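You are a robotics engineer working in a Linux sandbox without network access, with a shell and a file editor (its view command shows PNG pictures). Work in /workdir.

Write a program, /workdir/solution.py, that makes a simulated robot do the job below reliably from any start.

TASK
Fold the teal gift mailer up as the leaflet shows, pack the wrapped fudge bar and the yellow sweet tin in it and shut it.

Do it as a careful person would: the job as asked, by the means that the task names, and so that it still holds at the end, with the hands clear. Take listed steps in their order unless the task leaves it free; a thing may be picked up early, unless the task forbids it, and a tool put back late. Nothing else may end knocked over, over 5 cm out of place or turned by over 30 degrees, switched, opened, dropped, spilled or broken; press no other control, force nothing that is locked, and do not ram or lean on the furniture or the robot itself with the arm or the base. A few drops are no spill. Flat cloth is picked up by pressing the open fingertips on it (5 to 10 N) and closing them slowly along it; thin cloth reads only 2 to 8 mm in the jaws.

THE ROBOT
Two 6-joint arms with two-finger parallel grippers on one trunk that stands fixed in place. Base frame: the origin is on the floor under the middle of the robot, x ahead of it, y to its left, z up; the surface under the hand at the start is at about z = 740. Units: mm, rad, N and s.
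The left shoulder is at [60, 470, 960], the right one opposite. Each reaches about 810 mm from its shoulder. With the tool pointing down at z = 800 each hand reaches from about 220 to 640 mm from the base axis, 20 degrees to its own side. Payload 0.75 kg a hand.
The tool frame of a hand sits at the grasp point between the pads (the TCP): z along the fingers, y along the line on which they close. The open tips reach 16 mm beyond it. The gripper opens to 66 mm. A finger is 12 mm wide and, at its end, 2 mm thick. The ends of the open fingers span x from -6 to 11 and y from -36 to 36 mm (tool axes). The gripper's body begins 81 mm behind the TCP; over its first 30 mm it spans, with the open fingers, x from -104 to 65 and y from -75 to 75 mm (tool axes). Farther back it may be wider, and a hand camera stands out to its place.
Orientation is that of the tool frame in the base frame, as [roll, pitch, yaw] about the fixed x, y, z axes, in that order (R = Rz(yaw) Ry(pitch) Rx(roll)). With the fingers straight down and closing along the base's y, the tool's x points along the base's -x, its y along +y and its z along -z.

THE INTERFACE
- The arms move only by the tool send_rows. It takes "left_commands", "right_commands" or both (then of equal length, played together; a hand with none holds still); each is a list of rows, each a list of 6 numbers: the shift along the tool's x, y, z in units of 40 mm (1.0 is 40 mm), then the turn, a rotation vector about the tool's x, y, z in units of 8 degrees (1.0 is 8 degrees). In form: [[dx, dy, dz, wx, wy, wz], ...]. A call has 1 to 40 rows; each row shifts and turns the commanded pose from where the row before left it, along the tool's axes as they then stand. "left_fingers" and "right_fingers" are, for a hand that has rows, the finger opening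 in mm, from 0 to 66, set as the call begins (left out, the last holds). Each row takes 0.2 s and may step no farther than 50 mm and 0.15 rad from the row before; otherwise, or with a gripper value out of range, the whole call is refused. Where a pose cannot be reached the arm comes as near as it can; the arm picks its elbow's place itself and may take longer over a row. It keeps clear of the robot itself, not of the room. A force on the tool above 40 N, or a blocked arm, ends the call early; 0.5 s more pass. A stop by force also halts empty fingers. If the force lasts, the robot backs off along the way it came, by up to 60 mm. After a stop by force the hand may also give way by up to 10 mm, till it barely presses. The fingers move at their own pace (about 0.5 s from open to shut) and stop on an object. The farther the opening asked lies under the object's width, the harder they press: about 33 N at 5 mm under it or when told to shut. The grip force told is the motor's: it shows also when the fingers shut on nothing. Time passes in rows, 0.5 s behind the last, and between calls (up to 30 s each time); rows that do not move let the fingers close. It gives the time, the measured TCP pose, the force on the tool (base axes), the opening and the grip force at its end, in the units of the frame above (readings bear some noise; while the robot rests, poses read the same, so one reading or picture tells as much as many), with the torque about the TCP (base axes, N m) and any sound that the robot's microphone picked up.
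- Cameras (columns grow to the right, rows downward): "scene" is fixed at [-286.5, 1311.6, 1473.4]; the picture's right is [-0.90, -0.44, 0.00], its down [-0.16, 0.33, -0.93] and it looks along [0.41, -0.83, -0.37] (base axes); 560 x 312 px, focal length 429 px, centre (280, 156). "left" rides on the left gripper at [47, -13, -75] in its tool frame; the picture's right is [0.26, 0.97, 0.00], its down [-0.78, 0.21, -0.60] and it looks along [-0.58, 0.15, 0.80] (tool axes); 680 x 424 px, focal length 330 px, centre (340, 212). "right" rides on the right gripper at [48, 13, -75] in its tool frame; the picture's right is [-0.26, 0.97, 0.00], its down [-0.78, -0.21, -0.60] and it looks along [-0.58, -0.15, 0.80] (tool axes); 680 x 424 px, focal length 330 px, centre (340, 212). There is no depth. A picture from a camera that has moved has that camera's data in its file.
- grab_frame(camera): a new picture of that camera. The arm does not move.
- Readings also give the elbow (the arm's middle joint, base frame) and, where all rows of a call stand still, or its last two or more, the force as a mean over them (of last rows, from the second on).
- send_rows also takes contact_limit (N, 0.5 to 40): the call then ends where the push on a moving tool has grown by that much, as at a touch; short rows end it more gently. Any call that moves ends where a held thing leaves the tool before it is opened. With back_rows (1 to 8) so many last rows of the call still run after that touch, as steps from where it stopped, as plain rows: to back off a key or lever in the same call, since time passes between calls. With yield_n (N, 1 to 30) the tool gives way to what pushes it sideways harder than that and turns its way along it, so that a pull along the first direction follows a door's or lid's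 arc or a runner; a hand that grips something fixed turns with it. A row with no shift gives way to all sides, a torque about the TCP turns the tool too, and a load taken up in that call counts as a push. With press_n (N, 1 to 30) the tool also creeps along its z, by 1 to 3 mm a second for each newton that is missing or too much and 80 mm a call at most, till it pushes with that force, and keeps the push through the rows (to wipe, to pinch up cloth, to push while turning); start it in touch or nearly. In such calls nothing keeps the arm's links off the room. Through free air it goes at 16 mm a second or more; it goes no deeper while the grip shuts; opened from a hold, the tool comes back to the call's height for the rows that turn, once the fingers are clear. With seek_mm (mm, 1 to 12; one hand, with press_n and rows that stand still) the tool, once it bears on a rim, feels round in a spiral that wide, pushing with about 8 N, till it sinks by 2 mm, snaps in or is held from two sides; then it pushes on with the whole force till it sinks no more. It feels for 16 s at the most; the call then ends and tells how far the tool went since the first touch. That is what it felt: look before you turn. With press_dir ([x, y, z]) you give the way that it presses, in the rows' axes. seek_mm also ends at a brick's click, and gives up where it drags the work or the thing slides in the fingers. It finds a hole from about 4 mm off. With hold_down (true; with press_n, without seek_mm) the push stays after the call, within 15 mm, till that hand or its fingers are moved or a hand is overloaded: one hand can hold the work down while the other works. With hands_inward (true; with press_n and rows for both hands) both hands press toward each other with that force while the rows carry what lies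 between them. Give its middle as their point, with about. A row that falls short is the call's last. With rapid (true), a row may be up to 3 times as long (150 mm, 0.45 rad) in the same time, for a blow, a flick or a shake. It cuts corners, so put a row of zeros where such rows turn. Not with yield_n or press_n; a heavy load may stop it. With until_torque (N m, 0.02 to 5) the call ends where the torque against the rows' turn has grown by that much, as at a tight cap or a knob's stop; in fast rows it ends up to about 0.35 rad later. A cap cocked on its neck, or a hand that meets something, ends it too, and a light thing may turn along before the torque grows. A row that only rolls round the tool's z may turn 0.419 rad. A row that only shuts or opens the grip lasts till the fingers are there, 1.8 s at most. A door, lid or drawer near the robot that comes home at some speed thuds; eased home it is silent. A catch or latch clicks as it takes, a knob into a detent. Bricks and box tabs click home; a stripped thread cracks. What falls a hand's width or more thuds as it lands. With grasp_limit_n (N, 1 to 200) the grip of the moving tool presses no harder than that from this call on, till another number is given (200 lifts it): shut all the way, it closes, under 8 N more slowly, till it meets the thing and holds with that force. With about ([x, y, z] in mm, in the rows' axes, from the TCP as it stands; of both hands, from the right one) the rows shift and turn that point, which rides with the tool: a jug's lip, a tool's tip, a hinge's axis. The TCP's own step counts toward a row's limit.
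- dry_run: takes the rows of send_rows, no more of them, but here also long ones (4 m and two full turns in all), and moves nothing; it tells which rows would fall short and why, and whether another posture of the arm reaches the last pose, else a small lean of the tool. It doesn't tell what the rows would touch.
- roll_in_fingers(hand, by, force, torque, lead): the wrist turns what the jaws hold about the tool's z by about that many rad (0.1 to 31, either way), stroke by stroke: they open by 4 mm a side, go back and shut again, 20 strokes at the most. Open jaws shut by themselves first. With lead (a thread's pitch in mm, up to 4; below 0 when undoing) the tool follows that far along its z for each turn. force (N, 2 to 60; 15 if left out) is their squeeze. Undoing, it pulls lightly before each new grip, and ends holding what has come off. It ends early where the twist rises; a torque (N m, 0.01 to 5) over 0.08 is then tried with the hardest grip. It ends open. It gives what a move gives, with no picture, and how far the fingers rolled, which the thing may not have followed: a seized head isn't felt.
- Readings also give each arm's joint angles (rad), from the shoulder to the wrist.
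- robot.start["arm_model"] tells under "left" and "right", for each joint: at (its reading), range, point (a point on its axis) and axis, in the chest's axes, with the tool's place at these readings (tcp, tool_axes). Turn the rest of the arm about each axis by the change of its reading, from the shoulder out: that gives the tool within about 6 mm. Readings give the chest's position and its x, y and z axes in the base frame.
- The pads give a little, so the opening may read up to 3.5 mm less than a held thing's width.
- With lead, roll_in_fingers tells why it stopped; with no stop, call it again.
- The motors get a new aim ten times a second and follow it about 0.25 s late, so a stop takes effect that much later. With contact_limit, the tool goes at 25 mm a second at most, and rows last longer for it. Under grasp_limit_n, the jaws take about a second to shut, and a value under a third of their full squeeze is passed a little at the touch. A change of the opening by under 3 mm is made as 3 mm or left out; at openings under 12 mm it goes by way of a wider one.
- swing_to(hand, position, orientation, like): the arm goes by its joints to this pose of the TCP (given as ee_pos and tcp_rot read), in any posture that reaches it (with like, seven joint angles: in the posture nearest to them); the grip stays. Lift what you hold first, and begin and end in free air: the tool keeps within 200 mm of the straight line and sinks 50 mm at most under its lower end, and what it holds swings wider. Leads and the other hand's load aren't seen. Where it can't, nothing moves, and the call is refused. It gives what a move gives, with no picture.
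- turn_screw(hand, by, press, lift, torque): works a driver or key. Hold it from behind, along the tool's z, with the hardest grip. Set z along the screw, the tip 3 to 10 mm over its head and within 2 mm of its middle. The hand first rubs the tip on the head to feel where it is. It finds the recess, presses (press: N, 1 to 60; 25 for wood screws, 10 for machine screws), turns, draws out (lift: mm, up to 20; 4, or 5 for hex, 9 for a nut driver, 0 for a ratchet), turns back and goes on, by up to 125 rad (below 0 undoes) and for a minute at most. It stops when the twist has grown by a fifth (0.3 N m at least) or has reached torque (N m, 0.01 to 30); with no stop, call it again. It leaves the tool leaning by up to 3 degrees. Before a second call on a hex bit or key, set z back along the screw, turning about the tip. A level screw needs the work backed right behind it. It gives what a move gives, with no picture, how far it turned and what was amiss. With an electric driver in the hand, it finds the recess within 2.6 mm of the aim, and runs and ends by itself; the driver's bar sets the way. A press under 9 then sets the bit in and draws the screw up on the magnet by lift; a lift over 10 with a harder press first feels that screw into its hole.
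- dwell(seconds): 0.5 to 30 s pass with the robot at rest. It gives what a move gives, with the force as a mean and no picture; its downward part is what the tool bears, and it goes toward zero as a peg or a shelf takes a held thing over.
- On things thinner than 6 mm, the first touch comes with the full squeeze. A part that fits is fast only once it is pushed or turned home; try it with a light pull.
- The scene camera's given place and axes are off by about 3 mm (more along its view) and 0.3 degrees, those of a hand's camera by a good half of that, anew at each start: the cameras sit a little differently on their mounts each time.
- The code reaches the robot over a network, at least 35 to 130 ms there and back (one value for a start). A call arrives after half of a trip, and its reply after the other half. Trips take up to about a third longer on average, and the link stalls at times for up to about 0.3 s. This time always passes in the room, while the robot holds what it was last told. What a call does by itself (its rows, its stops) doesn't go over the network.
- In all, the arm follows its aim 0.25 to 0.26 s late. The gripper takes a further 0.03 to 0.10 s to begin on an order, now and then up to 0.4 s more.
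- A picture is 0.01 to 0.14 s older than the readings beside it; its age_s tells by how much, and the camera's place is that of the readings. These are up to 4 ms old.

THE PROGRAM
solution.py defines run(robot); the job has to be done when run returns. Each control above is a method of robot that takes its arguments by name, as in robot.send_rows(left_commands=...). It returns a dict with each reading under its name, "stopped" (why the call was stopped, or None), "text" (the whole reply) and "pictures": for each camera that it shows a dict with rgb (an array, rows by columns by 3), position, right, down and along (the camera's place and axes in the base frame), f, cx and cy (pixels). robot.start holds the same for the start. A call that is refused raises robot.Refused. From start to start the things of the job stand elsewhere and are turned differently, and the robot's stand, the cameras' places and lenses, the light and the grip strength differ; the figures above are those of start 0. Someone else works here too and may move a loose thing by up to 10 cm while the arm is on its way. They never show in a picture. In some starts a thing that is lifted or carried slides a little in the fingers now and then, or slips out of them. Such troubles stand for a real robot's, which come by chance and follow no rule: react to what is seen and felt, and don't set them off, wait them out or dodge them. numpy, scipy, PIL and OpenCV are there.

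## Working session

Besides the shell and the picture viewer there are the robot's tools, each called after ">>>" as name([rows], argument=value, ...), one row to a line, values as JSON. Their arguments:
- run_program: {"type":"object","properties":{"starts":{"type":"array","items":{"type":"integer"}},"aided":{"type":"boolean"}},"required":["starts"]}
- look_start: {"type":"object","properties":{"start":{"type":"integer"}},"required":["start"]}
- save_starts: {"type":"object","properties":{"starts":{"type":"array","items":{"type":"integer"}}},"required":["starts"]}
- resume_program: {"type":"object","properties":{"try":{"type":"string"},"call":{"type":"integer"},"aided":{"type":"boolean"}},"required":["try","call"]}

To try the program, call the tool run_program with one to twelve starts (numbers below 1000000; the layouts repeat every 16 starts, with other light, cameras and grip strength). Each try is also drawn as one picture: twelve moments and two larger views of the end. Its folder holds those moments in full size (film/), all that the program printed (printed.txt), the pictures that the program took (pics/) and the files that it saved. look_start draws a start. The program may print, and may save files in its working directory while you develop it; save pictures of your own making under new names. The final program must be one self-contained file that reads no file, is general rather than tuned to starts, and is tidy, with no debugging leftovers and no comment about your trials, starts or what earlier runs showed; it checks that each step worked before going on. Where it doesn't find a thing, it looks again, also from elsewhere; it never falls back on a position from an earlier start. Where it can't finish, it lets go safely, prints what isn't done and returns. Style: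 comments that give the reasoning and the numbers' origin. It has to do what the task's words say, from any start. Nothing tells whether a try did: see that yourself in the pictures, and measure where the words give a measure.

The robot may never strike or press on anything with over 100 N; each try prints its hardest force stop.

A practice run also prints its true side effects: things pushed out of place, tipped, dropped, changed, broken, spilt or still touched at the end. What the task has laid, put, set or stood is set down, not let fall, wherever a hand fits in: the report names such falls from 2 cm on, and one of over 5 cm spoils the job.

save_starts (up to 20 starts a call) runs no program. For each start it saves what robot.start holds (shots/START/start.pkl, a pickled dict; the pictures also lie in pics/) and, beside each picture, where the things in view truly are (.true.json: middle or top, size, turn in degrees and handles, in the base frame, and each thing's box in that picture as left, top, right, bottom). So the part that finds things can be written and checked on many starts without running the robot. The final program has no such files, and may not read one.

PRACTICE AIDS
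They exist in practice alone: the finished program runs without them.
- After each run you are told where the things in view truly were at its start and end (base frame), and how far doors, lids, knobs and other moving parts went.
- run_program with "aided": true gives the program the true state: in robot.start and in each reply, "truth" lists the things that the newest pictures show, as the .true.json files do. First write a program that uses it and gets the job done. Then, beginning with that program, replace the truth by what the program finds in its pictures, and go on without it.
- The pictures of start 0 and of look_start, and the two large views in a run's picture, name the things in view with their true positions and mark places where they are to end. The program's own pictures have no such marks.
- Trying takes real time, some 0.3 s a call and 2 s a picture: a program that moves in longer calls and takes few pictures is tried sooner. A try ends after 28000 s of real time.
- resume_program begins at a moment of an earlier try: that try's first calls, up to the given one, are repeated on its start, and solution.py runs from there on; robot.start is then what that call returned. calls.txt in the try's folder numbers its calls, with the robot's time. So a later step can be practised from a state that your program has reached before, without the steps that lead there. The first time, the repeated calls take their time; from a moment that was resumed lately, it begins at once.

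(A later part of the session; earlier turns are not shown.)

```bash
cd /workdir && cat src/a_base.py src/b_motion.py
```

```text
import re

import cv2
import numpy as np
from scipy import ndimage as ndi
from scipy.linalg import block_diag
from scipy.optimize import least_squares
from scipy.spatial.transform import Rotation

TABLE = 740.0                        # height of the work top, from the task sheet
UP = np.array([0.0, 0.0, 1.0])
DOWN = np.diag([-1.0, 1.0, -1.0])    # fingers straight down, closing along the base's y
TIP = np.array([3.3, 0.0, 16.0])     # middle of the two fingertip edges in the tool frame
JOINTS = [0, 1, 3, 4, 5, 6]          # the third of the seven readings is a dummy


class Failed(Exception):
    """A step that could not be brought to its end."""


def vec(*a):
    return np.array(a, float)


def unit(v):
    return np.asarray(v, float) / np.linalg.norm(v)


def rot(w):
    """Rotation matrix of a rotation vector."""
    t = np.sqrt(w[0] * w[0] + w[1] * w[1] + w[2] * w[2])
    if t < 1e-12:
        return np.eye(3)
    x, y, z = w[0] / t, w[1] / t, w[2] / t
    k = np.array([[0, -z, y], [z, 0, -x], [-y, x, 0]])
    return np.eye(3) + np.sin(t) * k + (1 - np.cos(t)) * k @ k


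def rotvec(m):
    return Rotation.from_matrix(m).as_rotvec()


def rx(deg):
    return rot((np.radians(deg), 0, 0))


def ry(deg):
    return rot((0, np.radians(deg), 0))


def rz(deg):
    return rot((0, 0, np.radians(deg)))


def sind(deg):
    return np.sin(np.radians(deg))


def cosd(deg):
    return np.cos(np.radians(deg))


class Pose:
    """A rigid frame: origin p and axes R (columns)."""

    def __init__(self, p, R):
        self.p, self.R = np.array(p, float), np.array(R, float)

    def __matmul__(self, other):
        if isinstance(other, Pose):
            return Pose(self.R @ other.p + self.p, self.R @ other.R)
        return np.asarray(other, float) @ self.R.T + self.p

    def inv(self):
        return Pose(-self.R.T @ self.p, self.R.T)

    def moved(self, d):
        return Pose(self.p + d, self.R)

    def toward(self, other, u):
        return Pose(self.p + (other.p - self.p) * u, self.R @ rot(rotvec(self.R.T @ other.R) * u))

    def gap(self, other):
        """Distance in mm and angle in rad to another pose."""
        return np.linalg.norm(other.p - self.p), np.linalg.norm(rotvec(self.R.T @ other.R))

    def yaw(self):
        return np.degrees(np.arctan2(self.R[1, 0], self.R[0, 0]))


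def flat(x, y, yaw):
    """A frame that lies on the work top."""
    return Pose((x, y, TABLE), rz(yaw))


def backed(pose, distance):
    """A tool pose drawn back along its fingers."""
    return pose.moved(-pose.R[:, 2] * distance)


class Chain:
    """Kinematics of one arm, from robot.start["arm_model"]."""

    def __init__(self, start, name):
        m = start["arm_model"][name]
        chest = Pose(start["chest position"], np.array(start["chest axes"]).T)
        self.at = np.array(m["at"])[JOINTS]
        self.range = np.array(m["range"])[JOINTS]
        self.point = chest @ np.array(m["point"])[JOINTS]
        self.axis = np.array([unit(chest.R @ a) for a in np.array(m["axis"])[JOINTS]])
        axes = Rotation.from_matrix(np.array(m["tool_axes"]).T).as_matrix()
        self.tool = chest @ Pose(m["tcp"], axes)

    def links(self, q):
        """Tool pose, and a point on and the direction of each joint's axis."""
        R, t, points, axes = np.eye(3), np.zeros(3), [], []
        for point, axis, turn in zip(self.point, self.axis, q - self.at):
            points.append(R @ point + t)
            axes.append(R @ axis)
            step = rot(axis * turn)
            t = R @ (point - step @ point) + t
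            R = R @ step
        return Pose(t, R) @ self.tool, np.array(points), np.array(axes)

    def fk(self, q):
        return self.links(q)[0]

    def ik(self, goal, q):
        """Joint angles nearest to q for a tool pose, and what is left of the error (mm)."""
        q = np.array(q, float)
        for _ in range(40):
            tool, points, axes = self.links(q)
            err = np.r_[goal.p - tool.p, 200 * rotvec(goal.R @ tool.R.T)]
            if np.linalg.norm(err) < 0.05:
                break
            jac = np.vstack([np.cross(axes, tool.p - points).T, 200 * axes.T])
            step = np.linalg.solve(jac.T @ jac + 25 * np.eye(6), jac.T @ err)
            q = np.clip(q + step * min(1, 0.3 / np.abs(step).max()), *self.range.T)
        return q, np.linalg.norm(err)

    def gravity(self, q):
        """Rough gravity torque at each joint (N m); link masses typical of such an arm."""
        tool, pts, axes = self.links(q)
        mass = vec(0.8, 0.35, 0.4, 0.2, 0.7)
        middle = np.vstack([(pts[1:5] + pts[2:6]) / 2, tool @ (-8, 0, -95)])
        out = np.zeros(6)
        for j in range(1, 6):
            lever = (mass[j - 1:, None] * (middle[j - 1:] - pts[j])).sum(0) / 1000
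            out[j] = np.cross(lever, -9.81 * UP) @ axes[j]
        return out


# ---------------------------------------------------------------- moving the arms

STIFFNESS = vec(90, 265, 240, 40, 95, 20)     # N m/rad of each joint: reported torque over its lag


class Hand:
    """One arm: its calibration, its commanded pose and its soft joints.

    All poses outside this class are true poses of the fingertips' middle (TIP).
    """

    def __init__(self, start, name):
        self.name, self.side = name, 1 if name == "left" else -1
        self.chain = Chain(start, name)
        self.zero = np.zeros(6)              # true joint angle minus its reading
        self.shift = np.zeros(3)             # error of the arm's foot
        # the joints' range less a margin, and off the stretched elbow and the straight wrist
        self.easy = np.maximum(self.chain.range[:, 0] + 0.1, vec(-9, -9, 0.6, -9, 0.35, -9)), self.chain.range[:, 1] - 0.1
        self.q = self.chain.at.copy()
        self.read(start)
        self.command = self.reading
        pic = start["pictures"][name]
        self.lens = dict(f=pic["f"], cx=pic["cx"], cy=pic["cy"], size=pic["rgb"].shape[:2])
        self.mount0 = self.reading.inv() @ camera_pose(pic)
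        self.mount = self.mount0             # camera in the tool frame
        # A joint rests short of its command by sag + friction, both growing with its
        # load (rad, and rad per N m); starting values, refined in learn().
        self.sag, self.sag_load = np.zeros(6), vec(0, -2.3, -3.0, -8.0, -4.0, 0) / 1000
        self.friction = vec(5.0, 3.0, 2.0, 3.0, 2.0, 5.0) / 1000
        self.friction_load = vec(0, 1.2, 1.4, 0, 0, 0) / 1000
        self.way = np.zeros(6)               # the side of its friction each joint stands on
        self.aim = self.q.copy()             # the joint readings last aimed at
        self.holds = None                    # its unloaded pose while it grips the mailer

    def read(self, reply):
        n = self.name
        self.reading = Pose(reply[n + "_ee_pos"], Rotation.from_euler("xyz", reply[n + "_tcp_rot"]).as_matrix())
        self.q = self.chain.ik(self.reading, np.array(reply[n + "_joint angles"])[JOINTS])[0]
        self.opening, self.grip_force = reply[n + "_opening"], reply[n + "_grip_force"]
        self.force = np.array(reply[n + "_ft_force"])

    def tool(self, q=None):
        return self.chain.fk((self.q if q is None else q) + self.zero).moved(self.shift)

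    def tip(self, q=None):
        tool = self.tool(q)
        return Pose(tool @ TIP, tool.R)

    def goal(self):
        return self.tip(self.aim)

    def camera(self, q=None):
        return self.tool(q) @ self.mount

    def joints_for(self, tip, near):
        q, err = self.chain.ik(Pose(tip @ -TIP - self.shift, tip.R), near + self.zero)
        return q - self.zero, err

    def solve(self, tip):
        """Joint readings for a pose, in the usual posture: elbow up, wrist bent downward."""
        wrist = tip @ (0, 0, -216) - self.chain.point[1]
        waist = -self.side * np.arctan2(wrist[1], wrist[0])
        seed = vec(waist, 0.4, 1.2, 0, 1.5, 0)
        start = self.chain.fk(seed)
        roll = (start.R.T @ tip.R)[:2, 0]
        seed[5] = np.arctan2(roll[1], roll[0]) * np.sign(start.R[:, 2] @ self.chain.links(seed)[2][5])
        q, err = self.joints_for(tip, seed)
        if abs(q[5]) > 2.8:                  # at the end of the roll: the other way round
            q, err = min((q, err), self.joints_for(tip, q * (1, 1, 1, 1, 1, -1)), key=lambda found: found[1])
        return q, err

    def reaches(self, tip):
        q, err = self.solve(tip)
        return err < 0.5 and (self.easy[0] < q).all() and (q < self.easy[1]).all()

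    def loaded(self, tip, force, point=None):
        """Where to send the fingertips so that, held up at tip, they push with this force (at a point)."""
        q = self.joints_for(tip, self.aim)[0]
        _, points, axes = self.chain.links(q + self.zero)
        return self.tip(q + np.cross(axes, (tip.p if point is None else point) - self.shift - points) @ force / 1000 / STIFFNESS)

    def lag(self, q):
        """How far each joint's command has to lead it: for its sag, and either way for its friction."""
        load = self.chain.gravity(q)
        return self.sag + self.sag_load * load, self.friction + self.friction_load * np.abs(load)

    def rows(self, path):
        """Rows that take the fingertips through a list of poses, leading each joint by its lag."""
        qs, q = [], self.aim
        for pose in path:
            q, err = self.joints_for(pose, q)
            if err > 3:
                raise Failed("the %s hand cannot reach %s" % (self.name, np.round(pose.p)))
            qs.append(q)
        rows, last = [], self.aim
        for q in qs:
            # the lead changes sides over 2 mrad of travel, so that a resting joint is not shaken
            self.way = np.clip(self.way + (q - last) / 0.001, -1, 1)
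            last = q
            sag, friction = self.lag(q)
            target = self.chain.fk(q + sag + self.way * friction)
            step = self.command.inv() @ target
            turn = rotvec(step.R)
            scale = min(1, 48 / max(np.linalg.norm(step.p), 1e-6), 0.145 / max(np.linalg.norm(turn), 1e-6))
            rows.append([float(v) for v in np.r_[step.p / 40, turn / np.radians(8)] * scale])
            self.command = self.command @ Pose(step.p * scale, rot(turn * scale))
        self.aim = last
        return rows

    def learn(self):
        """After a move through free air, the part of a joint's lag that friction cannot explain is sag."""
        if np.abs(self.aim - self.q).max() < 0.15 and np.linalg.norm(self.force) < 18:
            friction = self.lag(self.q)[1]
            lead = self.way * friction + np.clip(self.aim - self.q, -0.02, 0.02)
            self.way = np.clip(lead / friction, -1, 1)
            self.sag += 0.7 * (lead - self.way * friction)

    def error(self):
        return self.tip().p - self.goal().p


def camera_pose(pic):
    axes = np.array([pic["right"], pic["down"], pic["along"]]).T
    return Pose(pic["position"], Rotation.from_matrix(axes).as_matrix())


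def efforts(hand, keys):
    """Running length of a list of key poses, in mm; a radian of the tool or of a joint counts as 250."""
    q, out = hand.aim, [0.0]
    for a, b in zip(keys, keys[1:]):
        new = hand.joints_for(b, q)[0]
        shift, turn = a.gap(b)
        out.append(out[-1] + max(shift, 250 * turn, 250 * np.abs(new - q).max(), 1e-3))
        q = new
    return np.array(out)


def sample(keys, effort, count):
    """count poses along a list of key poses, evenly spaced in effort, without the first."""
    out = []
    for e in np.linspace(0, effort[-1], count + 1)[1:]:
        i = min(np.searchsorted(effort, e), len(keys) - 1)
        out.append(keys[i - 1].toward(keys[i], (e - effort[i - 1]) / (effort[i] - effort[i - 1])))
    return out


class Rig:
    """Both arms and the cameras."""

    def __init__(self, robot):
        self.robot = robot
        self.left, self.right = Hand(robot.start, "left"), Hand(robot.start, "right")
        self.hands = (self.left, self.right)
        self.clicks = 0                      # heard so far
        self.box = None                      # the mailer, as last seen or folded
        self.things = {}                     # where the fudge bar and the tin were last seen

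    def other(self, hand):
        return self.left if hand is self.right else self.right

    def take(self, reply):
        self.clicks += reply["text"].count("click")
        for hand in self.hands:
            hand.read(reply)
        return reply

    def move(self, paths, speed=150, fingers=None, free=False, rest=0, **options):
        """Take hands along their key poses ({hand: [pose, ...]}), together, at speed mm/s.

        With free, the hands touch nothing, so what they lag by is learned as sag.
        """
        keys = {h: [h.goal()] + ([p] if isinstance(p, Pose) else list(p)) for h, p in paths.items()}
        effort = {h: efforts(h, ks) for h, ks in keys.items()}
        count = int(np.ceil(max(e[-1] for e in effort.values()) / (0.2 * min(speed, 170))))
        poses = {h: sample(ks, effort[h], count) + [ks[-1]] * rest for h, ks in keys.items()}
        left, slips = count + rest, 0
        while left > 0:
            args = {h.name + "_commands": h.rows(p[-left:][:40]) for h, p in poses.items()}
            args.update({h.name + "_fingers": float(w) for h, w in (fingers or {}).items()})
            stop = self.take(self.robot.send_rows(**args, **options))["stopped"]
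            if not stop:
                left -= 40
                continue
            # After any stop the robot takes the measured poses of both hands as their commands.
            for hand in self.hands:
                poses.setdefault(hand, [hand.goal()] * left)
                hand.command, hand.aim, hand.way = hand.reading, hand.q.copy(), np.zeros(6)
            slips += 1
            if "left the tool" not in stop or slips > 3:      # card sliding out of half-shut jaws is no reason to halt
                raise Failed("the move was stopped by a force")
            left = max(left - int(re.search(r"\d+", stop).group()) + 1, 1)
        for hand in paths if free else ():
            hand.learn()

    def place(self, paths, speed=150, fingers=None, within=1.2):
        """Move through free air and end within so many mm of the goal."""
        sag = {h: h.sag.copy() for h in paths}
        self.move(paths, speed, fingers, free=True, rest=1)
        for _ in range(3):
            off = {h: np.linalg.norm(h.error()) for h in paths if np.linalg.norm(h.error()) > within}
            if not off:
                break
            goals = {h: h.goal() for h in off}
            for hand in off:
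                hand.aim = hand.q.copy()
            self.move(goals, 40, free=True)
            # a hand that gets no nearer is not sagging: it is held up by something
            if any(np.linalg.norm(h.error()) > max(7, 0.7 * off[h]) for h in off):
                for hand in paths:
                    hand.sag = sag[hand]
                raise Failed("a hand was held up on its way")

    def grip(self, fingers, rows=4, **options):
        self.move({h: h.goal() for h in fingers}, fingers=fingers, rest=rows - 1, **options)

    def dwell(self, seconds):
        self.take(self.robot.dwell(seconds=seconds))

    def look(self, hand):
        """A picture from a hand's camera, with the joint readings it was taken at."""
        pic = dict(self.robot.grab_frame(camera=hand.name)["pictures"][hand.name])
        reading = camera_pose(pic) @ hand.mount0.inv()
        pic.update(hand.lens, hand=hand, q=hand.chain.ik(reading, hand.q)[0], opening=hand.opening)
        return pic
```

```bash
cd /workdir && cat src/e_model.py src/f_route.py src/dev.py
```

```text
# ---------------------------------------------------------------- the mailer as hinged panels

WALL, SIDE, EAR = 53.5, 88.3, 85.0       # creases of front and back wall (x), side walls and ears (y)
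HEIGHT = 60.7                            # from the floor's crease to the next one


def make_panels():
    """name: (parent, a point of the crease, the direction away from it, outline), all on the flat blank."""
    def whole(half):
        return half + [(x, -y) for x, y in half[::-1]]

    panels = {
        "floor": (None, (0, 0), (1, 0), whole([(WALL, SIDE), (-WALL, SIDE)])),
        "front": ("floor", (-WALL, 0), (-1, 0), whole([(-WALL, EAR), (-114.2, EAR), (-114.2, 10), (-107, 7), (-104, 1)])),
        "back": ("floor", (WALL, 0), (1, 0), whole([(114.2, EAR), (WALL, EAR)])),
        "lid": ("back", (114.2, 0), (1, 0), whole([(217.7, 76.7), (114.2, 76.7)])),
        "tuck": ("lid", (217.7, 0), (1, 0), whole([(272, 50), (270.3, 58), (265.6, 65.1), (258.4, 69.8), (250, 71.5), (217.7, 71.5)])),
    }
    ear = [(56.5, EAR), (112, EAR), (111, 109), (97.5, 133), (60, 133), (56.5, 129)]
    sides = {
        "outer": ("floor", SIDE, [(-54.3, SIDE), (54.3, SIDE), (54.3, 149.3), (-54.3, 149.3)]),
        "top": ("outer", 149.3, [(-50.3, 149.3), (50.3, 149.3), (50.3, 156.1), (-50.3, 156.1)]),
        "inner": ("top", 156.1, [(-50.3, 156.1), (50.3, 156.1), (48, 215), (-48, 215)]),
        "front ear": ("front", EAR, [(-x, y) for x, y in ear]),
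        "back ear": ("back", EAR, ear),
        "wing": ("lid", 76.7, [(117.5, 76.7), (211.5, 76.7), (194, 128), (161.5, 128), (150, 120.5), (140, 113),
                               (130, 103), (122, 91), (118, 80)]),
    }
    for side in (1, -1):
        for name, (parent, crease, outline) in sides.items():
            panels[name, side] = (parent if parent in panels else (parent, side), (0, side * crease), (0, side),
                                  [(x, side * y) for x, y in outline])
    return {name: (parent, vec(*point, CARD / 2), vec(*out, 0), np.array([(x, y, CARD / 2) for x, y in outline]))
            for name, (parent, point, out, outline) in panels.items()}


PANELS = make_panels()
HINGES = list(PANELS)[1:]


class Mailer:
    """Where the mailer stands, and how far each panel is folded up from its parent (degrees)."""

    def __init__(self, pose, angles=None):
        self.pose = pose
        self.angles = dict.fromkeys(HINGES, 0.0)
        self.angles.update(angles or {})

    def folded(self, angles):
        return Mailer(self.pose, {**self.angles, **angles})

    def frame(self, name):
        """The pose that takes a panel's points on the flat blank to where they are now."""
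        parent = PANELS[name][0]
        return self.frame(parent) @ self.hinge(name) if parent else self.pose

    def frames(self):
        """The frames of all panels, as arrays of origins and of axes."""
        found = {"floor": self.pose}
        for name in HINGES:
            found[name] = found[PANELS[name][0]] @ self.hinge(name)
        return np.array([f.p for f in found.values()]), np.array([f.R for f in found.values()])

    def hinge(self, name):
        _, crease, out, _ = PANELS[name]
        turn = rot(vec(out[1], -out[0], 0) * np.radians(self.angles[name]))
        return Pose(crease - turn @ crease, turn)

    def on(self, name, radius, along=0.0, off=0.0):
        """A point of a panel: so far from its crease, along the crease's x or y, and off its outer face."""
        _, crease, out, _ = PANELS[name]
        return self.frame(name) @ (crease + out * radius + np.abs(np.cross(out, UP)) * along - UP * (off + CARD / 2))


# ---------------------------------------------------------------- ways through free air

def block(x, y, z, pose=Pose((0, 0, 0), np.eye(3))):
    """An obstacle: its inverse frame and its lower and upper corner."""
    return (pose.inv(), *np.array([x, y, z], float).T)


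FAR = 2000
ROOM = [block((-FAR, FAR), (-FAR, FAR), (0, TABLE + 20)),               # the work top with what lies flat on it
        block((-FAR, 180), (-FAR, FAR), (0, 850)),                      # the robot's platform and its safety margin
        block((745, FAR), (-FAR, FAR), (0, FAR)),                       # the wall
        block((680, FAR), (225, FAR), (0, 885)),                        # the window sill
        block((0, FAR), (-FAR, -305), (-FAR, 340), Pose((400, 0, TABLE), ry(31)))]     # the leaflet's corner
LEVER = vec(450, 500, 400, 150, 220, 100)      # mm that the hand sweeps for a radian of each joint


def balls(hand, q, opening):
    """Centres and radii of balls that cover a hand and its arm, from the task sheet's measures."""
    tool, joints, _ = hand.chain.links(q + hand.zero)
    parts = [(2, sign * (opening / 2 + y), z, r) for sign in (1, -1)
             for y, z, r in ((1, 11, 6), (4, 0, 8), (8, -16, 13), (12, -36, 19), (16, -60, 26))]
    parts += [(-4, y, -96, 29) for y in (-56, -28, 0, 28, 56)]
    parts += [(0, 0, -145, 40), (0, 0, -200, 40), (-81, 0, -110, 36), (-45, 0, -120, 22), (53, -13 * hand.side, -86, 20)]
    parts = np.array(parts, float)
    arm = np.vstack([np.linspace(joints[4], joints[2], 7)[1:], np.linspace(joints[2], joints[1], 5)[1:-1]])
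    return np.vstack([tool @ parts[:, :3], arm]) + hand.shift, np.r_[parts[:, 3], [35] * len(arm)]


def obstacles(box):
    """The room and the mailer's panels, as arrays for clearance()."""
    blocks = list(ROOM)
    for name in PANELS if box else ():
        outline = PANELS[name][3]
        blocks.append((box.frame(name).inv(), outline.min(0), outline.max(0)))
    return [np.array(column) for column in zip(*((b.R, b.p, lo, hi) for b, lo, hi in blocks))]


def clearance(own, blocks, other):
    """The least distance of an arm's balls from the blocks and from the other arm's balls."""
    centres, radii = own
    R, p, lo, hi = blocks
    local = R @ centres.T + p[..., None]
    outside = np.maximum(lo[..., None] - local, local - hi[..., None])
    distance = np.linalg.norm(np.maximum(outside, 0), axis=1) + np.minimum(outside.max(1), 0)
    between = np.linalg.norm(centres[:, None] - other[0], axis=2) - other[1] - 10
    return min((distance - radii).min(), (between.min(1) - radii).min())


def route(rig, hand, tip, opening):
    """Key poses to tip that keep a margin from everything: a random tree search in joint space."""
    goal, err = hand.solve(tip)
    if err > 3:
        raise Failed("the %s hand cannot reach %s" % (hand.name, np.round(tip.p)))
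    other = rig.other(hand)
    blocks, other = obstacles(rig.box), balls(other, other.aim, other.opening)
    ends = np.array([hand.aim, goal])
    margin = 25 if rig.box else 50            # till the mailer is found, the arms are not calibrated either
    room = np.array([clearance(balls(hand, q, opening), blocks, other) for q in ends])

    def length(d):
        return np.linalg.norm(d * LEVER, axis=-1)

    def linked(a, b):
        for u in random.permutation(np.linspace(0, 1, int(length(b - a) / 15) + 2)[1:]):
            q = a + (b - a) * u
            # close to its ends the way may be as tight as they are
            if clearance(balls(hand, q, opening), blocks, other) < min(margin, *(room - 2 + 0.12 * length(ends - q))):
                return False
        return True

    def nearest(tree, q):
        return tree[int(np.argmin(length(np.array([way[-1] for way in tree]) - q)))]

    random = np.random.default_rng(0)
    trees, found = [[[q]] for q in ends], linked(*ends) and list(ends)
    for i in range(0 if found else 3000):
        q = ends[0] + (ends[1] - ends[0]) * random.uniform(-0.1, 1.1) + random.normal(size=6) * vec(.4, .35, .45, .4, .4, .5)
        q = np.clip(q, *hand.easy)
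        way = nearest(trees[i % 2], q)
        q = way[-1] + (q - way[-1]) * min(1, random.uniform(30, 200) / length(q - way[-1]))
        if linked(way[-1], q):
            trees[i % 2].append(way + [q])
            rest = nearest(trees[1 - i % 2], q)
            if linked(q, rest[-1]):
                found = (way + [q] + rest[::-1])[::1 - 2 * (i % 2)]
                break
    if not found:
        raise Failed("no free way for the %s hand" % hand.name)
    poses = []
    while len(found) > 1:
        last = next(k for k in range(len(found) - 1, 0, -1) if k == 1 or linked(found[0], found[k]))
        count = int(np.abs(found[last] - found[0]).max() / 0.08) + 2
        poses += [hand.tip(q) for q in np.linspace(found[0], found[last], count)[1:]]
        found = found[last:]
    return poses[:-1] + [tip]


def travel(rig, poses, fingers=None, rest=1):
    """Through free air to {hand: pose}, one hand after the other."""
    fingers = fingers or {}

    def room_at_goal(hand):
        other = rig.other(hand)
        return clearance(balls(hand, hand.solve(poses[hand])[0], 66), obstacles(None), balls(other, other.aim, 66))

    for hand in sorted(poses, key=lambda h: room_at_goal(h) < 25):
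        opening = {hand: fingers[hand]} if hand in fingers else {}
        if not opening and max(hand.goal().gap(poses[hand])) < 0.1:
            continue
        way = route(rig, hand, poses[hand], max([hand.opening, *opening.values()]))
        rig.move({hand: way}, 170, opening, free=True, rest=rest)


def back_off(rig, hands):
    """After trouble: take the load off, set down what is carried, open a little and draw back."""
    for hand in hands:
        rig.move({hand: hand.tip()}, 60)
        while hand.grip_force > 1.5 and hand.opening > 30 and hand.error()[2] < 5 and hand.tip().p[2] > TABLE + 8:
            rig.move({hand: hand.goal().moved(-UP * 4)}, 40, rest=1)
        rig.grip({hand: min(hand.opening + 14, 66)}, 2, grasp_limit_n=200)
        hand.holds = None
        for distance in (80, 40):
            if hand.reaches(backed(hand.goal(), distance)) and hand.goal().p[2] < TABLE + 200:
                rig.move({hand: backed(hand.goal(), distance).moved(UP * 10)}, 80)
                break


def attempt(rig, action):
    """What an action returns, or None if it was cut short; then the hands that hold nothing are drawn back."""
    try:
        return action()
    except Failed as trouble:
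        print("Trying again:", trouble)
        note('TROUBLE', trouble)
        back_off(rig, [hand for hand in rig.hands if not hand.holds])


# ======== development harness
import pickle, copy, os
MOCK = False
CHEAT = False
LOG = []
def note(*a): LOG.append(' '.join(str(x) for x in a))
np.set_printoptions(suppress=True, linewidth=200, precision=1)
SHORT = {'front wall':'FW','back wall':'BW','lid':'LID','tuck flap':'TF','outer wall':'O','wall top':'T','inner wall':'I','front ear':'FE','back ear':'BE','lid wing':'W'}
ORDER = 'FW BW LID TF lO lT lI lFE lBE lW rO rT rI rFE rBE rW'.split()
class Spy:
    """counts calls, keeps the state after each for resuming, logs the truth"""
    def __init__(s, robot, n=0):
        s.robot, s.start, s.Refused, s.n, s.states, s.rig, s.truth, s.log, s.pics = robot, robot.start, robot.Refused, n, {}, None, robot.start.get('truth'), [], []
    def __getattr__(s, name):
        f = getattr(s.robot, name)
        def call(**k):
            r = f(**k); s.n += 1
            if r.get('truth'): s.truth = r['truth']
            if r.get('stopped'): note('   STOP', s.n, r['stopped'][:150])
            for line in r['text'].splitlines():
                if any(w in line for w in ('sound', 'heard', 'short', 'click', 'thud', 'micro')): note('   ', s.n, line[:200])
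            s.log.append((s.n, name, dict({a: b for a, b in r.items() if a not in ('pictures', 'text')}, cmd={h.name: (h.command.p, h.command.R, h.aim.copy(), h.way.copy(), h.sag.copy()) for h in s.rig.hands})))
            return r
        return call
def angles(truth):
    out = {}
    for t in truth or []:
        if 'now' in t:
            n = t['name'].replace('teal gift mailer ', ''); p = ''
            if n.startswith(('left', 'right')): p, n = n[0], n.split(' ', 1)[1]
            out[p + SHORT[n]] = t['now']
    return out
def true_box(truth):
    m = [t for t in truth or [] if t['name'] == 'teal gift mailer']
    return m[0] if m else None
def say(rig, tag='', box=None, hands=()):
    s = rig.robot; a = angles(s.truth); m = true_box(s.truth)
    line = '%d %s' % (s.n, tag)
    for h in hands: line += ' %s%s e%s' % (h.name[0], (box.inv() @ h.tip().p).round().astype(int), (box.R.T @ h.error()).round().astype(int))
    seen = s.__dict__.setdefault('seen', {}); new = [k for k in ORDER if k in a and abs(a[k] - seen.get(k, 0)) > 1]; seen.update({k: a[k] for k in new})
    line += ' | ' + ' '.join('%s %.0f' % (k, a[k]) for k in new)
    if m: line += ' | %d,%d,%d' % (m['centre'][0], m['centre'][1], m['yaw'] + 90) + (' tilt %s' % m['tilt'] if m['tilt'] else '')
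    note(line)
KEYS = {'FW':'front','BW':'back','LID':'lid','TF':'tuck'}
for _p,_s in (('l',1),('r',-1)):
    for _k,_n in (('O','outer'),('T','top'),('I','inner'),('FE','front ear'),('BE','back ear'),('W','wing')): KEYS[_p+_k]=(_n,_s)
ALONG = {'front ear':-84,'back ear':84,'wing':166}
def short(n):
    n = n.replace('teal gift mailer ', ''); p = ''
    if n.startswith(('left', 'right')): p, n = n[0], n.split(' ', 1)[1]
    return p + SHORT[n]
def true_mailer(truth, last):
    """the true mailer in the true base frame"""
    m = last.folded({KEYS[k]: v for k, v in angles(truth).items()}); m.pose = flat(0,0,0); A=[];B=[]
    known = {KEYS[k] for k in angles(truth)} | {'floor'}
    for t in truth:
        if t['name']=='teal gift mailer': A.append((0,0)); B.append(t['centre'][:2]); yaw=t['yaw']+90
        elif 'pivot' in t:
            n=KEYS[short(t['name'])]; p=PANELS[n][0]; ok=True
            while p: ok&=p in known; p=PANELS[p][0]
            if ok: A.append(m.on(n,0,ALONG.get(n[0],0),-CARD/2)[:2]); B.append(t['pivot'][:2])
    if len(A)<3: return None
    A,B=np.array(A,float),np.array(B,float); a,b=A-A.mean(0),B-B.mean(0)
    yaw=np.degrees(np.arctan2((a[:,0]*b[:,1]-a[:,1]*b[:,0]).sum(),(a*b).sum()))
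    m.pose=flat(*(B.mean(0)-rz(yaw)[:2,:2]@A.mean(0)),yaw); return m
def gauge(rig, pose):
    m = not MOCK and rig.robot.truth and true_mailer(rig.robot.truth, Mailer(pose))
    rig.right.gauge = pose @ m.pose.inv() if m else Pose((0,0,0), np.eye(3))
    note('gauge', rig.right.gauge.p.round(1), round(rig.right.gauge.yaw(), 1))
def cheat(rig, box):
    rig.box = box
    if MOCK: return box
    m = true_mailer(rig.robot.truth, box)
    if m is None: note('no truth'); return box
    m.pose = rig.right.gauge @ m.pose; rig.box = m; return m
def true_thing(rig, word):
    if MOCK: return flat(*({'fudge':(255,295,-90),'tin':(335,310,-90)} if STATE else {'fudge':(305,221,-18),'tin':(497,180,-5)})[word])
    for log in rig.robot.log[::-1]+[(0,0,rig.robot.start)]:
        for t in log[2].get('truth') or []:
            if word in t['name']: return rig.right.gauge @ flat(*t['centre'][:2], t['yaw'])
DONE = dict(first=0, done=[])
def skipped(rig, what): return what in DONE['done']
def mark(rig, name, **extra):
    s = rig.robot; DONE['first'] = extra.get('first', DONE['first']); DONE['done'] = DONE['done'] + [name]; extra = dict(DONE)
    s.states[name] = copy.deepcopy(dict(n=s.n, hands=[{k: (dict(v.__dict__) if isinstance(v, (Pose, Chain)) else v) for k, v in h.__dict__.items()} for h in rig.hands], extra=dict(extra, box=rig.box, things=rig.things)))
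    note('mark', name, s.n)
def plain(x):
    if isinstance(x, Pose): return {'__pose__': (x.p, x.R)}
    if isinstance(x, Hand): return x.name
    if isinstance(x, Mailer): return {'__mailer__': (plain(x.pose), x.angles)}
    if isinstance(x, dict): return {k: plain(v) for k, v in x.items()}
    if isinstance(x, (list, tuple)): return type(x)(plain(v) for v in x)
    return x
def unplain(x):
    if isinstance(x, dict) and '__mailer__' in x: return Mailer(unplain(x['__mailer__'][0]), x['__mailer__'][1])
    if isinstance(x, dict): return Pose(*x['__pose__']) if '__pose__' in x else {k: unplain(v) for k, v in x.items()}
    if isinstance(x, (list, tuple)): return type(x)(unplain(v) for v in x)
    return x
def restore(robot, st):
    rig = Rig.__new__(Rig); rig.robot = Spy(robot, st['n']); hs = []
    for d in st['hands']:
        h = Hand.__new__(Hand)
        for k, v in d.items():
            if k == 'chain': c = Chain.__new__(Chain); c.__dict__.update(v); v = c
            elif isinstance(v, dict) and set(v) == {'p', 'R'}: v = Pose(v['p'], v['R'])
            setattr(h, k, v)
        hs.append(h)
    rig.left, rig.right = rig.hands = tuple(hs); rig.clicks = 0; extra = dict(st['extra']); rig.box = extra.pop('box', None); rig.things = extra.pop('things', {}); DONE['done'] = extra.pop('done', [])
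    return rig, extra
def run(robot):
    import traceback, base64
    if STATE: rig, extra = restore(robot, unplain(pickle.loads(base64.b64decode(STATE))))
    else: rig, extra = Rig(Spy(robot)), {}
    rig.robot.rig = rig
    try: experiment(rig, **extra)
    except Failed as e: note('FAILED', e, [(f.name, f.lineno) for f in traceback.extract_tb(e.__traceback__)][-5:]); print(LOG[-1])
    except Exception: note(traceback.format_exc()[-1500:]); print(LOG[-1][-300:])
    print('tries', sum(l.startswith('==') for l in LOG), 'trouble', sum('TROUBLE' in l for l in LOG))
    open('log.txt', 'w').write('\n'.join(LOG) + '\n')
    pickle.dump(plain(SIGHTS), open('sights.pkl', 'wb'))
    pickle.dump(plain(rig.robot.states), open('states.pkl', 'wb'))
    pickle.dump((rig.robot.log, rig.robot.pics), open('log.pkl', 'wb'))
def dwell(rig, s):
    if not MOCK: rig.take(rig.robot.dwell(seconds=s))
def things(rig, box):
    if MOCK: return
    for t in rig.robot.truth or []:
        if 'fudge' in t['name'] or 'tin' in t['name']:
            p = box.pose.inv() @ rig.right.gauge @ Pose(t['centre'], rz(t['yaw'])); note('     ', t['name'][-3:], p.p.round(), round(p.yaw()), t.get('tilt'))
SIGHTS = []
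def keep(v):
    if not hasattr(v, 'kept'): v.kept = dict(png=cv2.imencode('.png', v.pic['rgb'])[1], lens={k: v.pic[k] for k in ('f','cx','cy')}, camera=(v.camera.p, v.camera.R), hidden=cv2.imencode('.png', v.hidden)[1])
    return v.kept
def seen(rig, views, guesses, spread, x, wrong, sure):
    if MOCK: return guesses[0], 0
    m = rig.robot.truth and true_mailer(rig.robot.truth, mailer_of(x)); t = None
    names = ['x','y','yaw'] + [{v: k for k, v in KEYS.items()}[n] for n in HINGES]
    if m:
        m.pose = rig.right.gauge @ m.pose; t = state_of(m)
    SIGHTS.append(dict(n=rig.robot.n, views=[keep(v) for v in views], guesses=guesses, spread=spread, x=x, truth=t, known=list(angles(rig.robot.truth))))
    note(rig.robot.n, 'seen', len(views), '%.3f' % wrong, ' '.join('%s %.0f' % (names[k], x[k]) + ('(%+.0f)' % (x[k]-t[k]) if m and (k < 3 or names[k] in SIGHTS[-1]['known']) else '') + ('?' if sure[k] > 5 else '') for k in range(19) if k < 3 or spread[k] > 5 or (m and abs(x[k]-t[k]) > 4)))
    return (t, 0) if CHEAT and m else (x, wrong)
def noted(rig, view, found):
    if MOCK: return
    SIGHTS.append(dict(n=rig.robot.n, views=[keep(view)], found=found, true={w: true_thing(rig, w) for w in THINGS} if rig.robot.truth else None))
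    for k, p in found.items():
        t = rig.robot.truth and true_thing(rig, k)
        note(rig.robot.n, 'spot', k, p.p[:2].round(), round(p.yaw()), *([(p.p - t.p)[:2].round(1), round((p.yaw() - t.yaw() + 90) % 180 - 90)] if t else []))
    if not found: note(rig.robot.n, 'spot none')
```

```bash
cd /workdir && cat src/g_sight.py src/h_things.py
```

```text
# ---------------------------------------------------------------- seeing the half-folded mailer
# The hinged model is laid over a picture and moved till its outline lies on the teal card's.
# Its state is x, y, yaw and the angle of each hinge.

def panel_rims(step=4.0):
    """Points along all panels' outlines, the outward direction at each, and its panel's number."""
    rows = []
    for k, (_, _, _, outline) in enumerate(PANELS.values()):
        turn = np.sign(np.cross(outline, np.roll(outline, -1, 0))[:, 2].sum())
        for a, b in zip(outline, np.roll(outline, -1, 0)):
            along = unit(b - a)
            rows += [(*a + along * u, *np.cross(along, UP) * turn, k) for u in np.arange(2, np.linalg.norm(b - a) - 1.9, step)]
    rows = np.array(rows)
    return rows[:, :3], rows[:, 3:6], rows[:, 6].astype(int)


def carried_by(name):
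    return [name] + carried_by(PANELS[name][0]) if name else []


RIM, RIM_OUT, RIM_PANEL = panel_rims()
CORNERS = np.vstack([panel[3] for panel in PANELS.values()])
CORNER_PANEL = np.repeat(np.arange(len(PANELS)), [len(panel[3]) for panel in PANELS.values()])
CREASE, CREASE_AXIS = np.array([(crease, np.cross(out, UP)) for _, crease, out, _ in PANELS.values()]).swapaxes(0, 1)
MOVES = np.array([[hinge in carried_by(name) for hinge in HINGES] for name in PANELS])
CAMERA_SPREAD = np.full(6, 1.0)      # what calibration leaves of a camera's error, in the units of nudged()


def state_of(box):
    return np.r_[box.pose.p[:2], box.pose.yaw(), [box.angles[name] for name in HINGES]]


def mailer_of(x):
    return Mailer(flat(*x[:3]), dict(zip(HINGES, x[3:])))


def on_faces(points, panel, frames, eye):
    """Where points of the blank's middle plane lie on the face that their panel turns to the eye."""
    p, R = frames
    side = np.sign(((eye - p) * R[:, :, 2]).sum(1) - CARD / 2)
    return np.einsum("nij,nj->ni", R[panel], points) + (p + R[:, :, 2] * side[:, None] * CARD / 2)[panel]


def at_pixels(image, uv, outside=0):
    return cv2.remap(image, np.atleast_2d(uv.astype("f4")).reshape(len(uv), -1, 2), None, cv2.INTER_LINEAR,
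                     borderValue=outside).reshape(uv.shape[:-1] + image.shape[2:])


class View:
    """What a camera sees, or would see, from one pose; both grippers hide part of it."""

    def __init__(self, pic, camera, fingers, other):
        self.pic, self.camera, self.hidden = pic, camera, fingers.astype("u1")
        centres, radii = other
        for uv, depth, radius in zip(*project(centres, camera, pic), radii):
            if depth > radius:
                cv2.circle(self.hidden, uv.astype(int).tolist(), int(pic["f"] * (radius + 4) / depth), 1, -1)

    def develop(self):
        """Sort the picture into card, clearly not card, and too dark or hidden to tell."""
        self.soft = cv2.GaussianBlur(self.pic["rgb"].astype("f4"), (0, 0), 0.9)
        teal, bright, seen = tealness(self.soft), self.soft.max(-1), self.hidden == 0
        self.card, self.clear = (teal > 0.22) & (bright > 22) & seen, (teal < 0.04) & (bright > 50) & seen
        self.votes = cv2.resize(self.clear.astype("f4") - self.card, None, fx=0.25, fy=0.25, interpolation=cv2.INTER_AREA)
        return self

    def shadow(self, frames, camera, shrink=1):
        """The pixels that the model covers."""
        uv = project(on_faces(CORNERS, CORNER_PANEL, frames, camera.p), camera, self.pic)[0]
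        uv = np.clip(((uv + 0.5) / shrink - 0.5) * 16, -1e5, 1e5).astype("i4")
        mask = np.zeros(np.array(self.hidden.shape) // shrink, "u1")
        for k in range(len(PANELS)):
            cv2.fillPoly(mask, [uv[CORNER_PANEL == k]], 1, shift=4)
        return mask

    def mismatch(self, frames):
        """Pixels of background under the model, less those of card."""
        return 16 * float(self.votes[self.shadow(frames, self.camera, 4) > 0].sum())

    def outline(self, frames, camera):
        """The rim points on the model's outline: pixel, outward direction, and how far each
        moves that way for a unit of each number of the state and of the camera's nudge."""
        p, R = frames
        points = on_faces(RIM, RIM_PANEL, frames, camera.p)
        outward = np.einsum("nij,nj->ni", R[RIM_PANEL], RIM_OUT)
        uv, depth = project(points, camera, self.pic)
        along = project(points + np.cross(outward, R[RIM_PANEL, :, 2]), camera, self.pic)[0] - uv
        across = along[:, ::-1] * (1, -1) / np.maximum(np.linalg.norm(along, axis=1), 1e-6)[:, None]
        across *= np.sign(((project(points + outward, camera, self.pic)[0] - uv) * across).sum(1))[:, None]
        line = uv[:, None] + across[:, None] * vec(-4, -2, 2.5, 5)[:, None]
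        keep = (at_pixels(self.shadow(frames, camera), line) == (1, 1, 0, 0)).all(1)
        keep &= ~at_pixels(self.hidden, line, 1).any(1) & (depth > 50)
        points, uv, depth, across, panel = (a[keep] for a in (points, uv, depth, across, RIM_PANEL))
        middle = (self.pic["cx"], self.pic["cy"])
        pull = np.c_[across * self.pic["f"], -(across * (uv - middle)).sum(1)] @ camera.R.T / depth[:, None]
        moment = np.cross(points, pull)
        axes, creases = np.einsum("nij,nj->ni", R, CREASE_AXIS), np.einsum("nij,nj->ni", R, CREASE) + p
        axes[0], creases[0] = UP, p[0]
        turns = np.radians(moment @ axes.T + pull @ np.cross(creases, axes).T) * np.c_[np.ones(len(panel)), MOVES[panel]]
        return uv, across, np.c_[pull[:, :2], turns], -np.c_[pull, np.cross(points - camera.p, pull) / 300]

    def offsets(self, uv, across, reach):
        """How far outward from each pixel the card truly ends; nan where no end is seen within reach."""
        steps = np.arange(-reach - 3, reach + 3.01, 0.5)
        grid = uv[:, None] + across[:, None] * steps[:, None]
        line = at_pixels(self.soft, grid)
        teal, colour = tealness(line), line[..., 1:].mean(-1) - line[..., 0]
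        fall = colour[:, 4:-8] - colour[:, 8:-4]
        ends = (teal[:, :-12] > 0.2) & (teal[:, 12:] < 0.06) & (at_pixels(self.hidden, grid, 1)[:, 12:] == 0)
        peak = ends & (fall >= np.roll(fall, 1, 1)) & (fall > np.roll(fall, -1, 1)) & (fall > 10)
        peak[:, [0, -1]] = False
        best = np.argmin(np.where(peak, np.abs(steps[6:-6]) - fall / 40, np.inf), 1)
        return np.where(peak.any(1), steps[6:-6][best], np.nan)


def refine(views, x, prior, spread, reaches):
    """Gauss-Newton steps that lay the outline on the edges seen. Returns the state, the cameras and its spread."""
    size, x = len(x), np.r_[x, np.zeros(6 * len(views))]
    prior, spread = np.r_[prior, np.zeros(6 * len(views))], np.r_[spread, np.tile(CAMERA_SPREAD, len(views))]
    for reach in reaches:
        frames, knowledge, pull = mailer_of(x).frames(), np.diag(spread ** -2), (prior - x) / spread ** 2
        for i, view in enumerate(views):
            own = np.r_[:size, size + 6 * i:size + 6 * i + 6]
            uv, across, by_state, by_camera = view.outline(frames, nudged(view.camera, x[own[size:]]))
            off = view.offsets(uv, across, reach) if len(uv) else np.zeros(0)
            jac, off = np.c_[by_state, by_camera][np.isfinite(off)], off[np.isfinite(off)]
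            # errors along one edge go together, so each point counts as 2.5 px; far ones count less
            weight = 1 / 2.5 ** 2 / (1 + (3 * off / reach) ** 2)
            knowledge[np.ix_(own, own)] += jac.T * weight @ jac
            pull[own] += jac.T * weight @ off
        x = x + np.linalg.solve(knowledge, pull)
    cameras = [nudged(view.camera, nudge) for view, nudge in zip(views, x[size:].reshape(-1, 6))]
    return x[:size], cameras, np.linalg.inv(knowledge)[:size, :size]


def unexplained(views, x, cameras):
    """The share of pixels that speak against a state, leaving out a seam of 3 px along its outline."""
    frames, seam, wrong, right = mailer_of(x).frames(), np.ones((7, 7), "u1"), 0, 1
    for view, camera in zip(views, cameras):
        mask = view.shadow(frames, camera)
        labels = ndi.label(view.card)[0]
        joined = np.isin(labels, np.unique(labels[mask > 0])) & view.card       # not the leaflet's drawings
        solid = cv2.morphologyEx(view.clear.astype("u1"), cv2.MORPH_OPEN, seam)    # nor cut edges and slots
        packed = project(flat(*x[:3]) @ np.mgrid[-50:51:100, -75:76:150, 0:23:22].reshape(3, -1).T, camera, view.pic)[0]
        cv2.fillConvexPoly(solid, cv2.convexHull(packed.astype("i4")), 0)           # nor what is packed
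        wrong += (cv2.erode(mask, seam) & solid).sum() + (joined & (cv2.dilate(mask, seam) == 0)).sum()
        right += (view.card & (mask > 0)).sum()
    return wrong / (wrong + right)


def fit_mailer(views, guesses, spread):
    """The state that best explains the views, from guesses at it; the first is the likeliest."""
    def cost(x):
        frames = mailer_of(x).frames()
        return sum(view.mismatch(frames) for view in views) + 20 * (((x - guesses[0]) / spread) ** 2).sum()

    def descend(x):
        for size in (16, 8, 4):
            for k in np.flatnonzero(spread > 4).tolist() * 2:
                x = min((x + np.eye(len(x))[k] * size * u * (0.4 if k == 2 else 1) for u in (0, -1, 1)), key=cost)
        return x

    def polish(x):
        x, cameras, doubt = refine(views, x, x if np.hypot(*(x - guesses[0])[:2]) > 40 else guesses[0], spread, (12, 12, 8, 6, 4, 3, 3))
        return unexplained(views, x, cameras), x, doubt

    best = polish(guesses[0])
    if best[0] > 0.004:
        best = min([best] + [polish(descend(x)) for x in guesses], key=lambda found: found[0] + 0.002 * (found is not best))
    if best[0] > 0.03:                 # someone may have moved it
        shifts = np.mgrid[-120:121:30, -120:121:30, -40:41:20].reshape(3, -1).T
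        seeds = sorted((guesses[0] + np.pad(d, (0, len(HINGES))) for d in shifts),
                       key=lambda x: sum(view.mismatch(mailer_of(x).frames()) for view in views))
        best = min([best] + [polish(descend(x)) for x in seeds[:3]], key=lambda found: found[0])
    return best


def best_view(rig, hand, doubt, wanted, tried):
    """The pose whose picture would leave the least doubt about the wanted numbers of the state."""
    frames, blocks, other, options = rig.box.frames(), obstacles(rig.box), rig.other(hand), []
    corners = on_faces(CORNERS, CORNER_PANEL, frames, rig.box.pose.p)
    target = (corners.min(0) + corners.max(0)) / 2
    other, pic = balls(other, other.aim, other.opening), dict(hand.lens, hand=hand, opening=66)
    fingers = finger_mask(pic)
    for yaw in np.arange(-110, 31, 35) * hand.side:
        for pitch, roll in (-15, 0), (10, -25), (10, 25), (10, 0), (35, 0):
            pose = viewpoint(hand, target, rz(yaw) @ ry(pitch) @ rx(roll) @ DOWN, 310)
            pose.p[0] = max(pose.p[0], 215)
            q = hand.solve(pose)[0]
            if not hand.reaches(pose) or clearance(balls(hand, q, 66), blocks, other) < 25:
                continue
            camera = hand.camera(q)
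            if all(np.linalg.norm(camera.p - view.camera.p) > 60 for view in tried):
                jac = np.hstack(View(pic, camera, fingers, other).outline(frames, camera)[2:]) / 2.5
                knowledge = jac.T @ jac + block_diag(np.linalg.inv(doubt), np.diag(CAMERA_SPREAD ** -2))
                left = np.diag(np.linalg.inv(knowledge))[wanted]
                options.append((np.log(left + 0.5).sum() + np.abs(q - hand.aim).max() / 4, pose))
    return min(options, key=lambda option: option[0])[1] if options else None


def take_view(rig, hand):
    other, pic = rig.other(hand), rig.look(hand)
    return View(pic, hand.camera(pic["q"]), finger_mask(pic), balls(other, other.q, other.opening)).develop()


def inspect(rig, hand, expected=None):
    """Look at the mailer after a step that should have brought some panels to the expected angles."""
    expected, before, other = expected or {}, state_of(rig.box), rig.other(hand)
    rig.box = rig.box.folded(expected)
    guess, changed = state_of(rig.box), [3 + HINGES.index(name) for name in expected]
    spread = np.r_[15, 15, 8, np.where(np.abs(guess[3:]) < 0.5, 0.3, 3)]
    spread[changed] = 15
    guesses = [guess, (guess + before) / 2, before] if expected else [guess]
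    if not other.holds:
        travel(rig, {other: parked(other)})
    views, doubt = [], np.diag(spread ** 2)
    for count in range(1, 5):
        pose = best_view(rig, hand, doubt, [0, 1, 2] + changed, views)
        if pose is None:
            break
        travel(rig, {hand: pose}, {hand: 66}, rest=3)
        views.append(take_view(rig, hand))
        wrong, x, doubt = fit_mailer(views, guesses, spread)
        sure = np.sqrt(np.diag(doubt))
        x, wrong = seen(rig, views, guesses, spread, x, wrong, sure)
        if wrong < 0.03:
            rig.box = mailer_of(x)
            if sure[:3].max() < 2.5 and (sure[changed] < 5).all() or count > 1:
                return rig.box.angles
        else:
            doubt = np.diag(spread ** 2)
    raise Failed("the mailer could not be made out")


# ---------------------------------------------------------------- the fudge bar and the tin

THICK = 18.0
# length, width, and a grip in N; the fudge's stays under the 7 N that dents soft food
THINGS = {"tin": (70, 46, 15), "fudge": (96, 36, 4)}


def find_labels(view, floor):
    """Poses of the things whose white label, about 57 x 36 mm and on top, is in full view."""
    soft = view.soft + 6
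    warmth = (soft[..., 0] - soft[..., 2]) / soft.sum(-1)          # the labels are 0.11 under the wood
    table = project(np.mgrid[220:721:5, -300:361:5, TABLE:TABLE + 1].reshape(3, -1).T, view.camera, view.pic)[0]
    table = table[at_pixels(view.clear.astype("u1"), table) > 0]
    if len(table) < 100:
        return {}
    wood = np.median(at_pixels(warmth, table))
    plain = (tealness(view.soft) < 0.12) & (soft.max(-1) > 45) & (view.hidden == 0)
    found, near_hidden = [], cv2.dilate(view.hidden, np.ones((5, 5), "u1"))
    for level in wood + vec(-0.08, -0.055, -0.03, -0.005):         # the hand's shadow warms a label by up to 0.08
        white = cv2.morphologyEx(ndi.binary_fill_holes(plain & (warmth < level)).astype("u1"), cv2.MORPH_OPEN, np.ones((5, 5), "u1"))
        for contour in cv2.findContours(white, cv2.RETR_EXTERNAL, cv2.CHAIN_APPROX_NONE)[0]:
            rim = on_plane(rays(cv2.convexHull(contour)[:, 0], view.pic), view.camera, floor + THICK)[:, :2].astype("f4")
            m = cv2.moments(rim)
            if not 1200 < m["m00"] < 2700:
                continue
            spread, axes = np.linalg.eigh(np.array([[m["mu20"], m["mu11"]], [m["mu11"], m["mu02"]]]) / m["m00"])
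            yaw = (np.degrees(np.arctan2(axes[1, 1], axes[0, 1])) + 90) % 180 - 90
            pose = Pose((m["m10"] / m["m00"], m["m01"] / m["m00"], floor), rz(yaw))
            inside, ends = (project(pose @ [(x, y, THICK) for x in (-a, a) for y in (-b, b)], view.camera, view.pic)[0]
                            for a, b in ((18, 11), (32, 11)))
            label, around = (np.median(at_pixels(warmth, uv)) for uv in (inside, ends))
            if at_pixels(near_hidden, np.vstack([ends, contour[:, 0]]), 1).any() or not 1.4 < np.sqrt(spread[1] / spread[0]) < 1.8:
                continue
            # the tin's label is an oval (0.79 of its frame) on yellow, the bar's fills its frame and lies on tan
            name, low, high = ("tin", 0.18, 1) if m["m00"] < 0.87 * np.prod(cv2.minAreaRect(rim)[1]) else ("fudge", 0.07, 0.24)
            if low < around - label < high:
                found.append((abs(level - label - 0.05), name, pose))
    return {name: pose for _, name, pose in sorted(found, key=lambda f: -f[0])}     # the best-suited level counts


def spot_things(rig, hand):
    """Take a picture and note where the things in it lie, on the table or in the mailer."""
    view = take_view(rig, hand)
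    found = find_labels(view, TABLE)
    found.update({name: pose for name, pose in find_labels(view, TABLE + CARD).items() if on_floor(rig.box, pose)})
    rig.things.update(found)
    noted(rig, view, found)
    return found


def on_floor(box, thing):
    return (np.abs((box.pose.inv() @ thing.p)[:2]) < (WALL, SIDE)).all()


def find_thing(rig, name):
    """Look where a thing was last seen, then all over the left of the table."""
    hand = rig.left
    spots = [vec(x, y, TABLE) for x, y in ((330, 160), (500, 120), (320, 280), (480, 250), (350, 30), (560, 0), (600, 180))]
    travel(rig, {rig.right: parked(rig.right)})
    for spot in ([rig.things[name].p] if name in rig.things else []) + spots:
        pose = overlook(hand, spot, 340, -30)
        if hand.reaches(pose) and clearance(balls(hand, hand.solve(pose)[0], 66), obstacles(rig.box), balls(rig.right, rig.right.aim, 66)) > 15:
            travel(rig, {hand: pose}, {hand: 66}, rest=3)
            if name in spot_things(rig, hand):
                return rig.things[name]
    raise Failed("the %s was not found" % name)


def holding(hand, name):
    return abs(hand.opening - THINGS[name][1] + 1) < 4


def pick(rig, name, grips):
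    """Take a thing by its long sides, with the first of some fingertip poses in its frame that the arm reaches.

    Returns that grip, or None if the thing is not in the fingers.
    """
    hand, thing = rig.left, find_thing(rig, name)
    grip = next((g for g in grips if hand.reaches(thing @ g) and hand.reaches((thing @ g).moved(UP * 50))), None)
    if grip is None:
        raise Failed("the %s is out of reach" % name)
    travel(rig, {hand: thing @ grip @ Pose((25, 0, -80), np.eye(3))}, {hand: 66}, rest=3)
    # a last look from close by, as someone may have moved it meanwhile
    again = spot_things(rig, hand).get(name)
    if again is None or np.linalg.norm(again.p - thing.p) > 20:
        return None
    if again.R[:, 0] @ thing.R[:, 0] < 0:
        again = again @ Pose((0, 0, 0), rz(180))
    rig.place({hand: [backed(again @ grip, 35), again @ grip]}, 60)
    rig.grip({hand: 0}, 14, grasp_limit_n=THINGS[name][2])      # under so light a limit the jaws shut slowly
    say(rig, 'picked %s %.1f' % (name, hand.opening))
    if holding(hand, name):
        return grip
    release(rig, hand, 66)
    return None


def release(rig, hand, opening):
    rig.grip({hand: opening}, 3, grasp_limit_n=200)
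    rig.move({hand: hand.goal().moved(UP * 50)}, 100)


def put_aside(rig, name, place):
    """Carry a thing to a place, just high enough to pass over the other one. Tells whether it got there."""
    hand, lift = rig.left, UP * (THICK + 6)
    # leaning along the thing, the hand reaches farther
    grip = pick(rig, name, [Pose((0, 0, 5 + abs(lean) / 12), ry(-lean) @ DOWN) for lean in (0, 12, -12, 24, -24, 36, -36, 48)])
    if grip is None:
        return False
    rig.move({hand: [hand.goal().moved(lift), (place @ grip).moved(lift)]}, 120)
    if holding(hand, name):
        rig.move({hand: place @ grip}, 30, rest=1)
    arrived = holding(hand, name)
    release(rig, hand, 66)
    rig.things[name] = place
    return arrived and np.linalg.norm(find_thing(rig, name).p - place.p) < 15


def clear_table(rig):
    """The blank needs the middle of the table, so both things go to its near left corner."""
    names, places = list(THINGS), [flat(298, y, 0) for y in (325, 255)]
    for _ in range(10):
        for name in names:
            if name not in rig.things:
                find_thing(rig, name)
        name = min(names, key=lambda n: places[0].gap(rig.things[n])[0])       # so that the place is sure to be free
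        if attempt(rig, lambda: put_aside(rig, name, places[0])):
            names.remove(name)
            places.pop(0)
        if not names:
            return
    raise Failed("the table could not be cleared")
```

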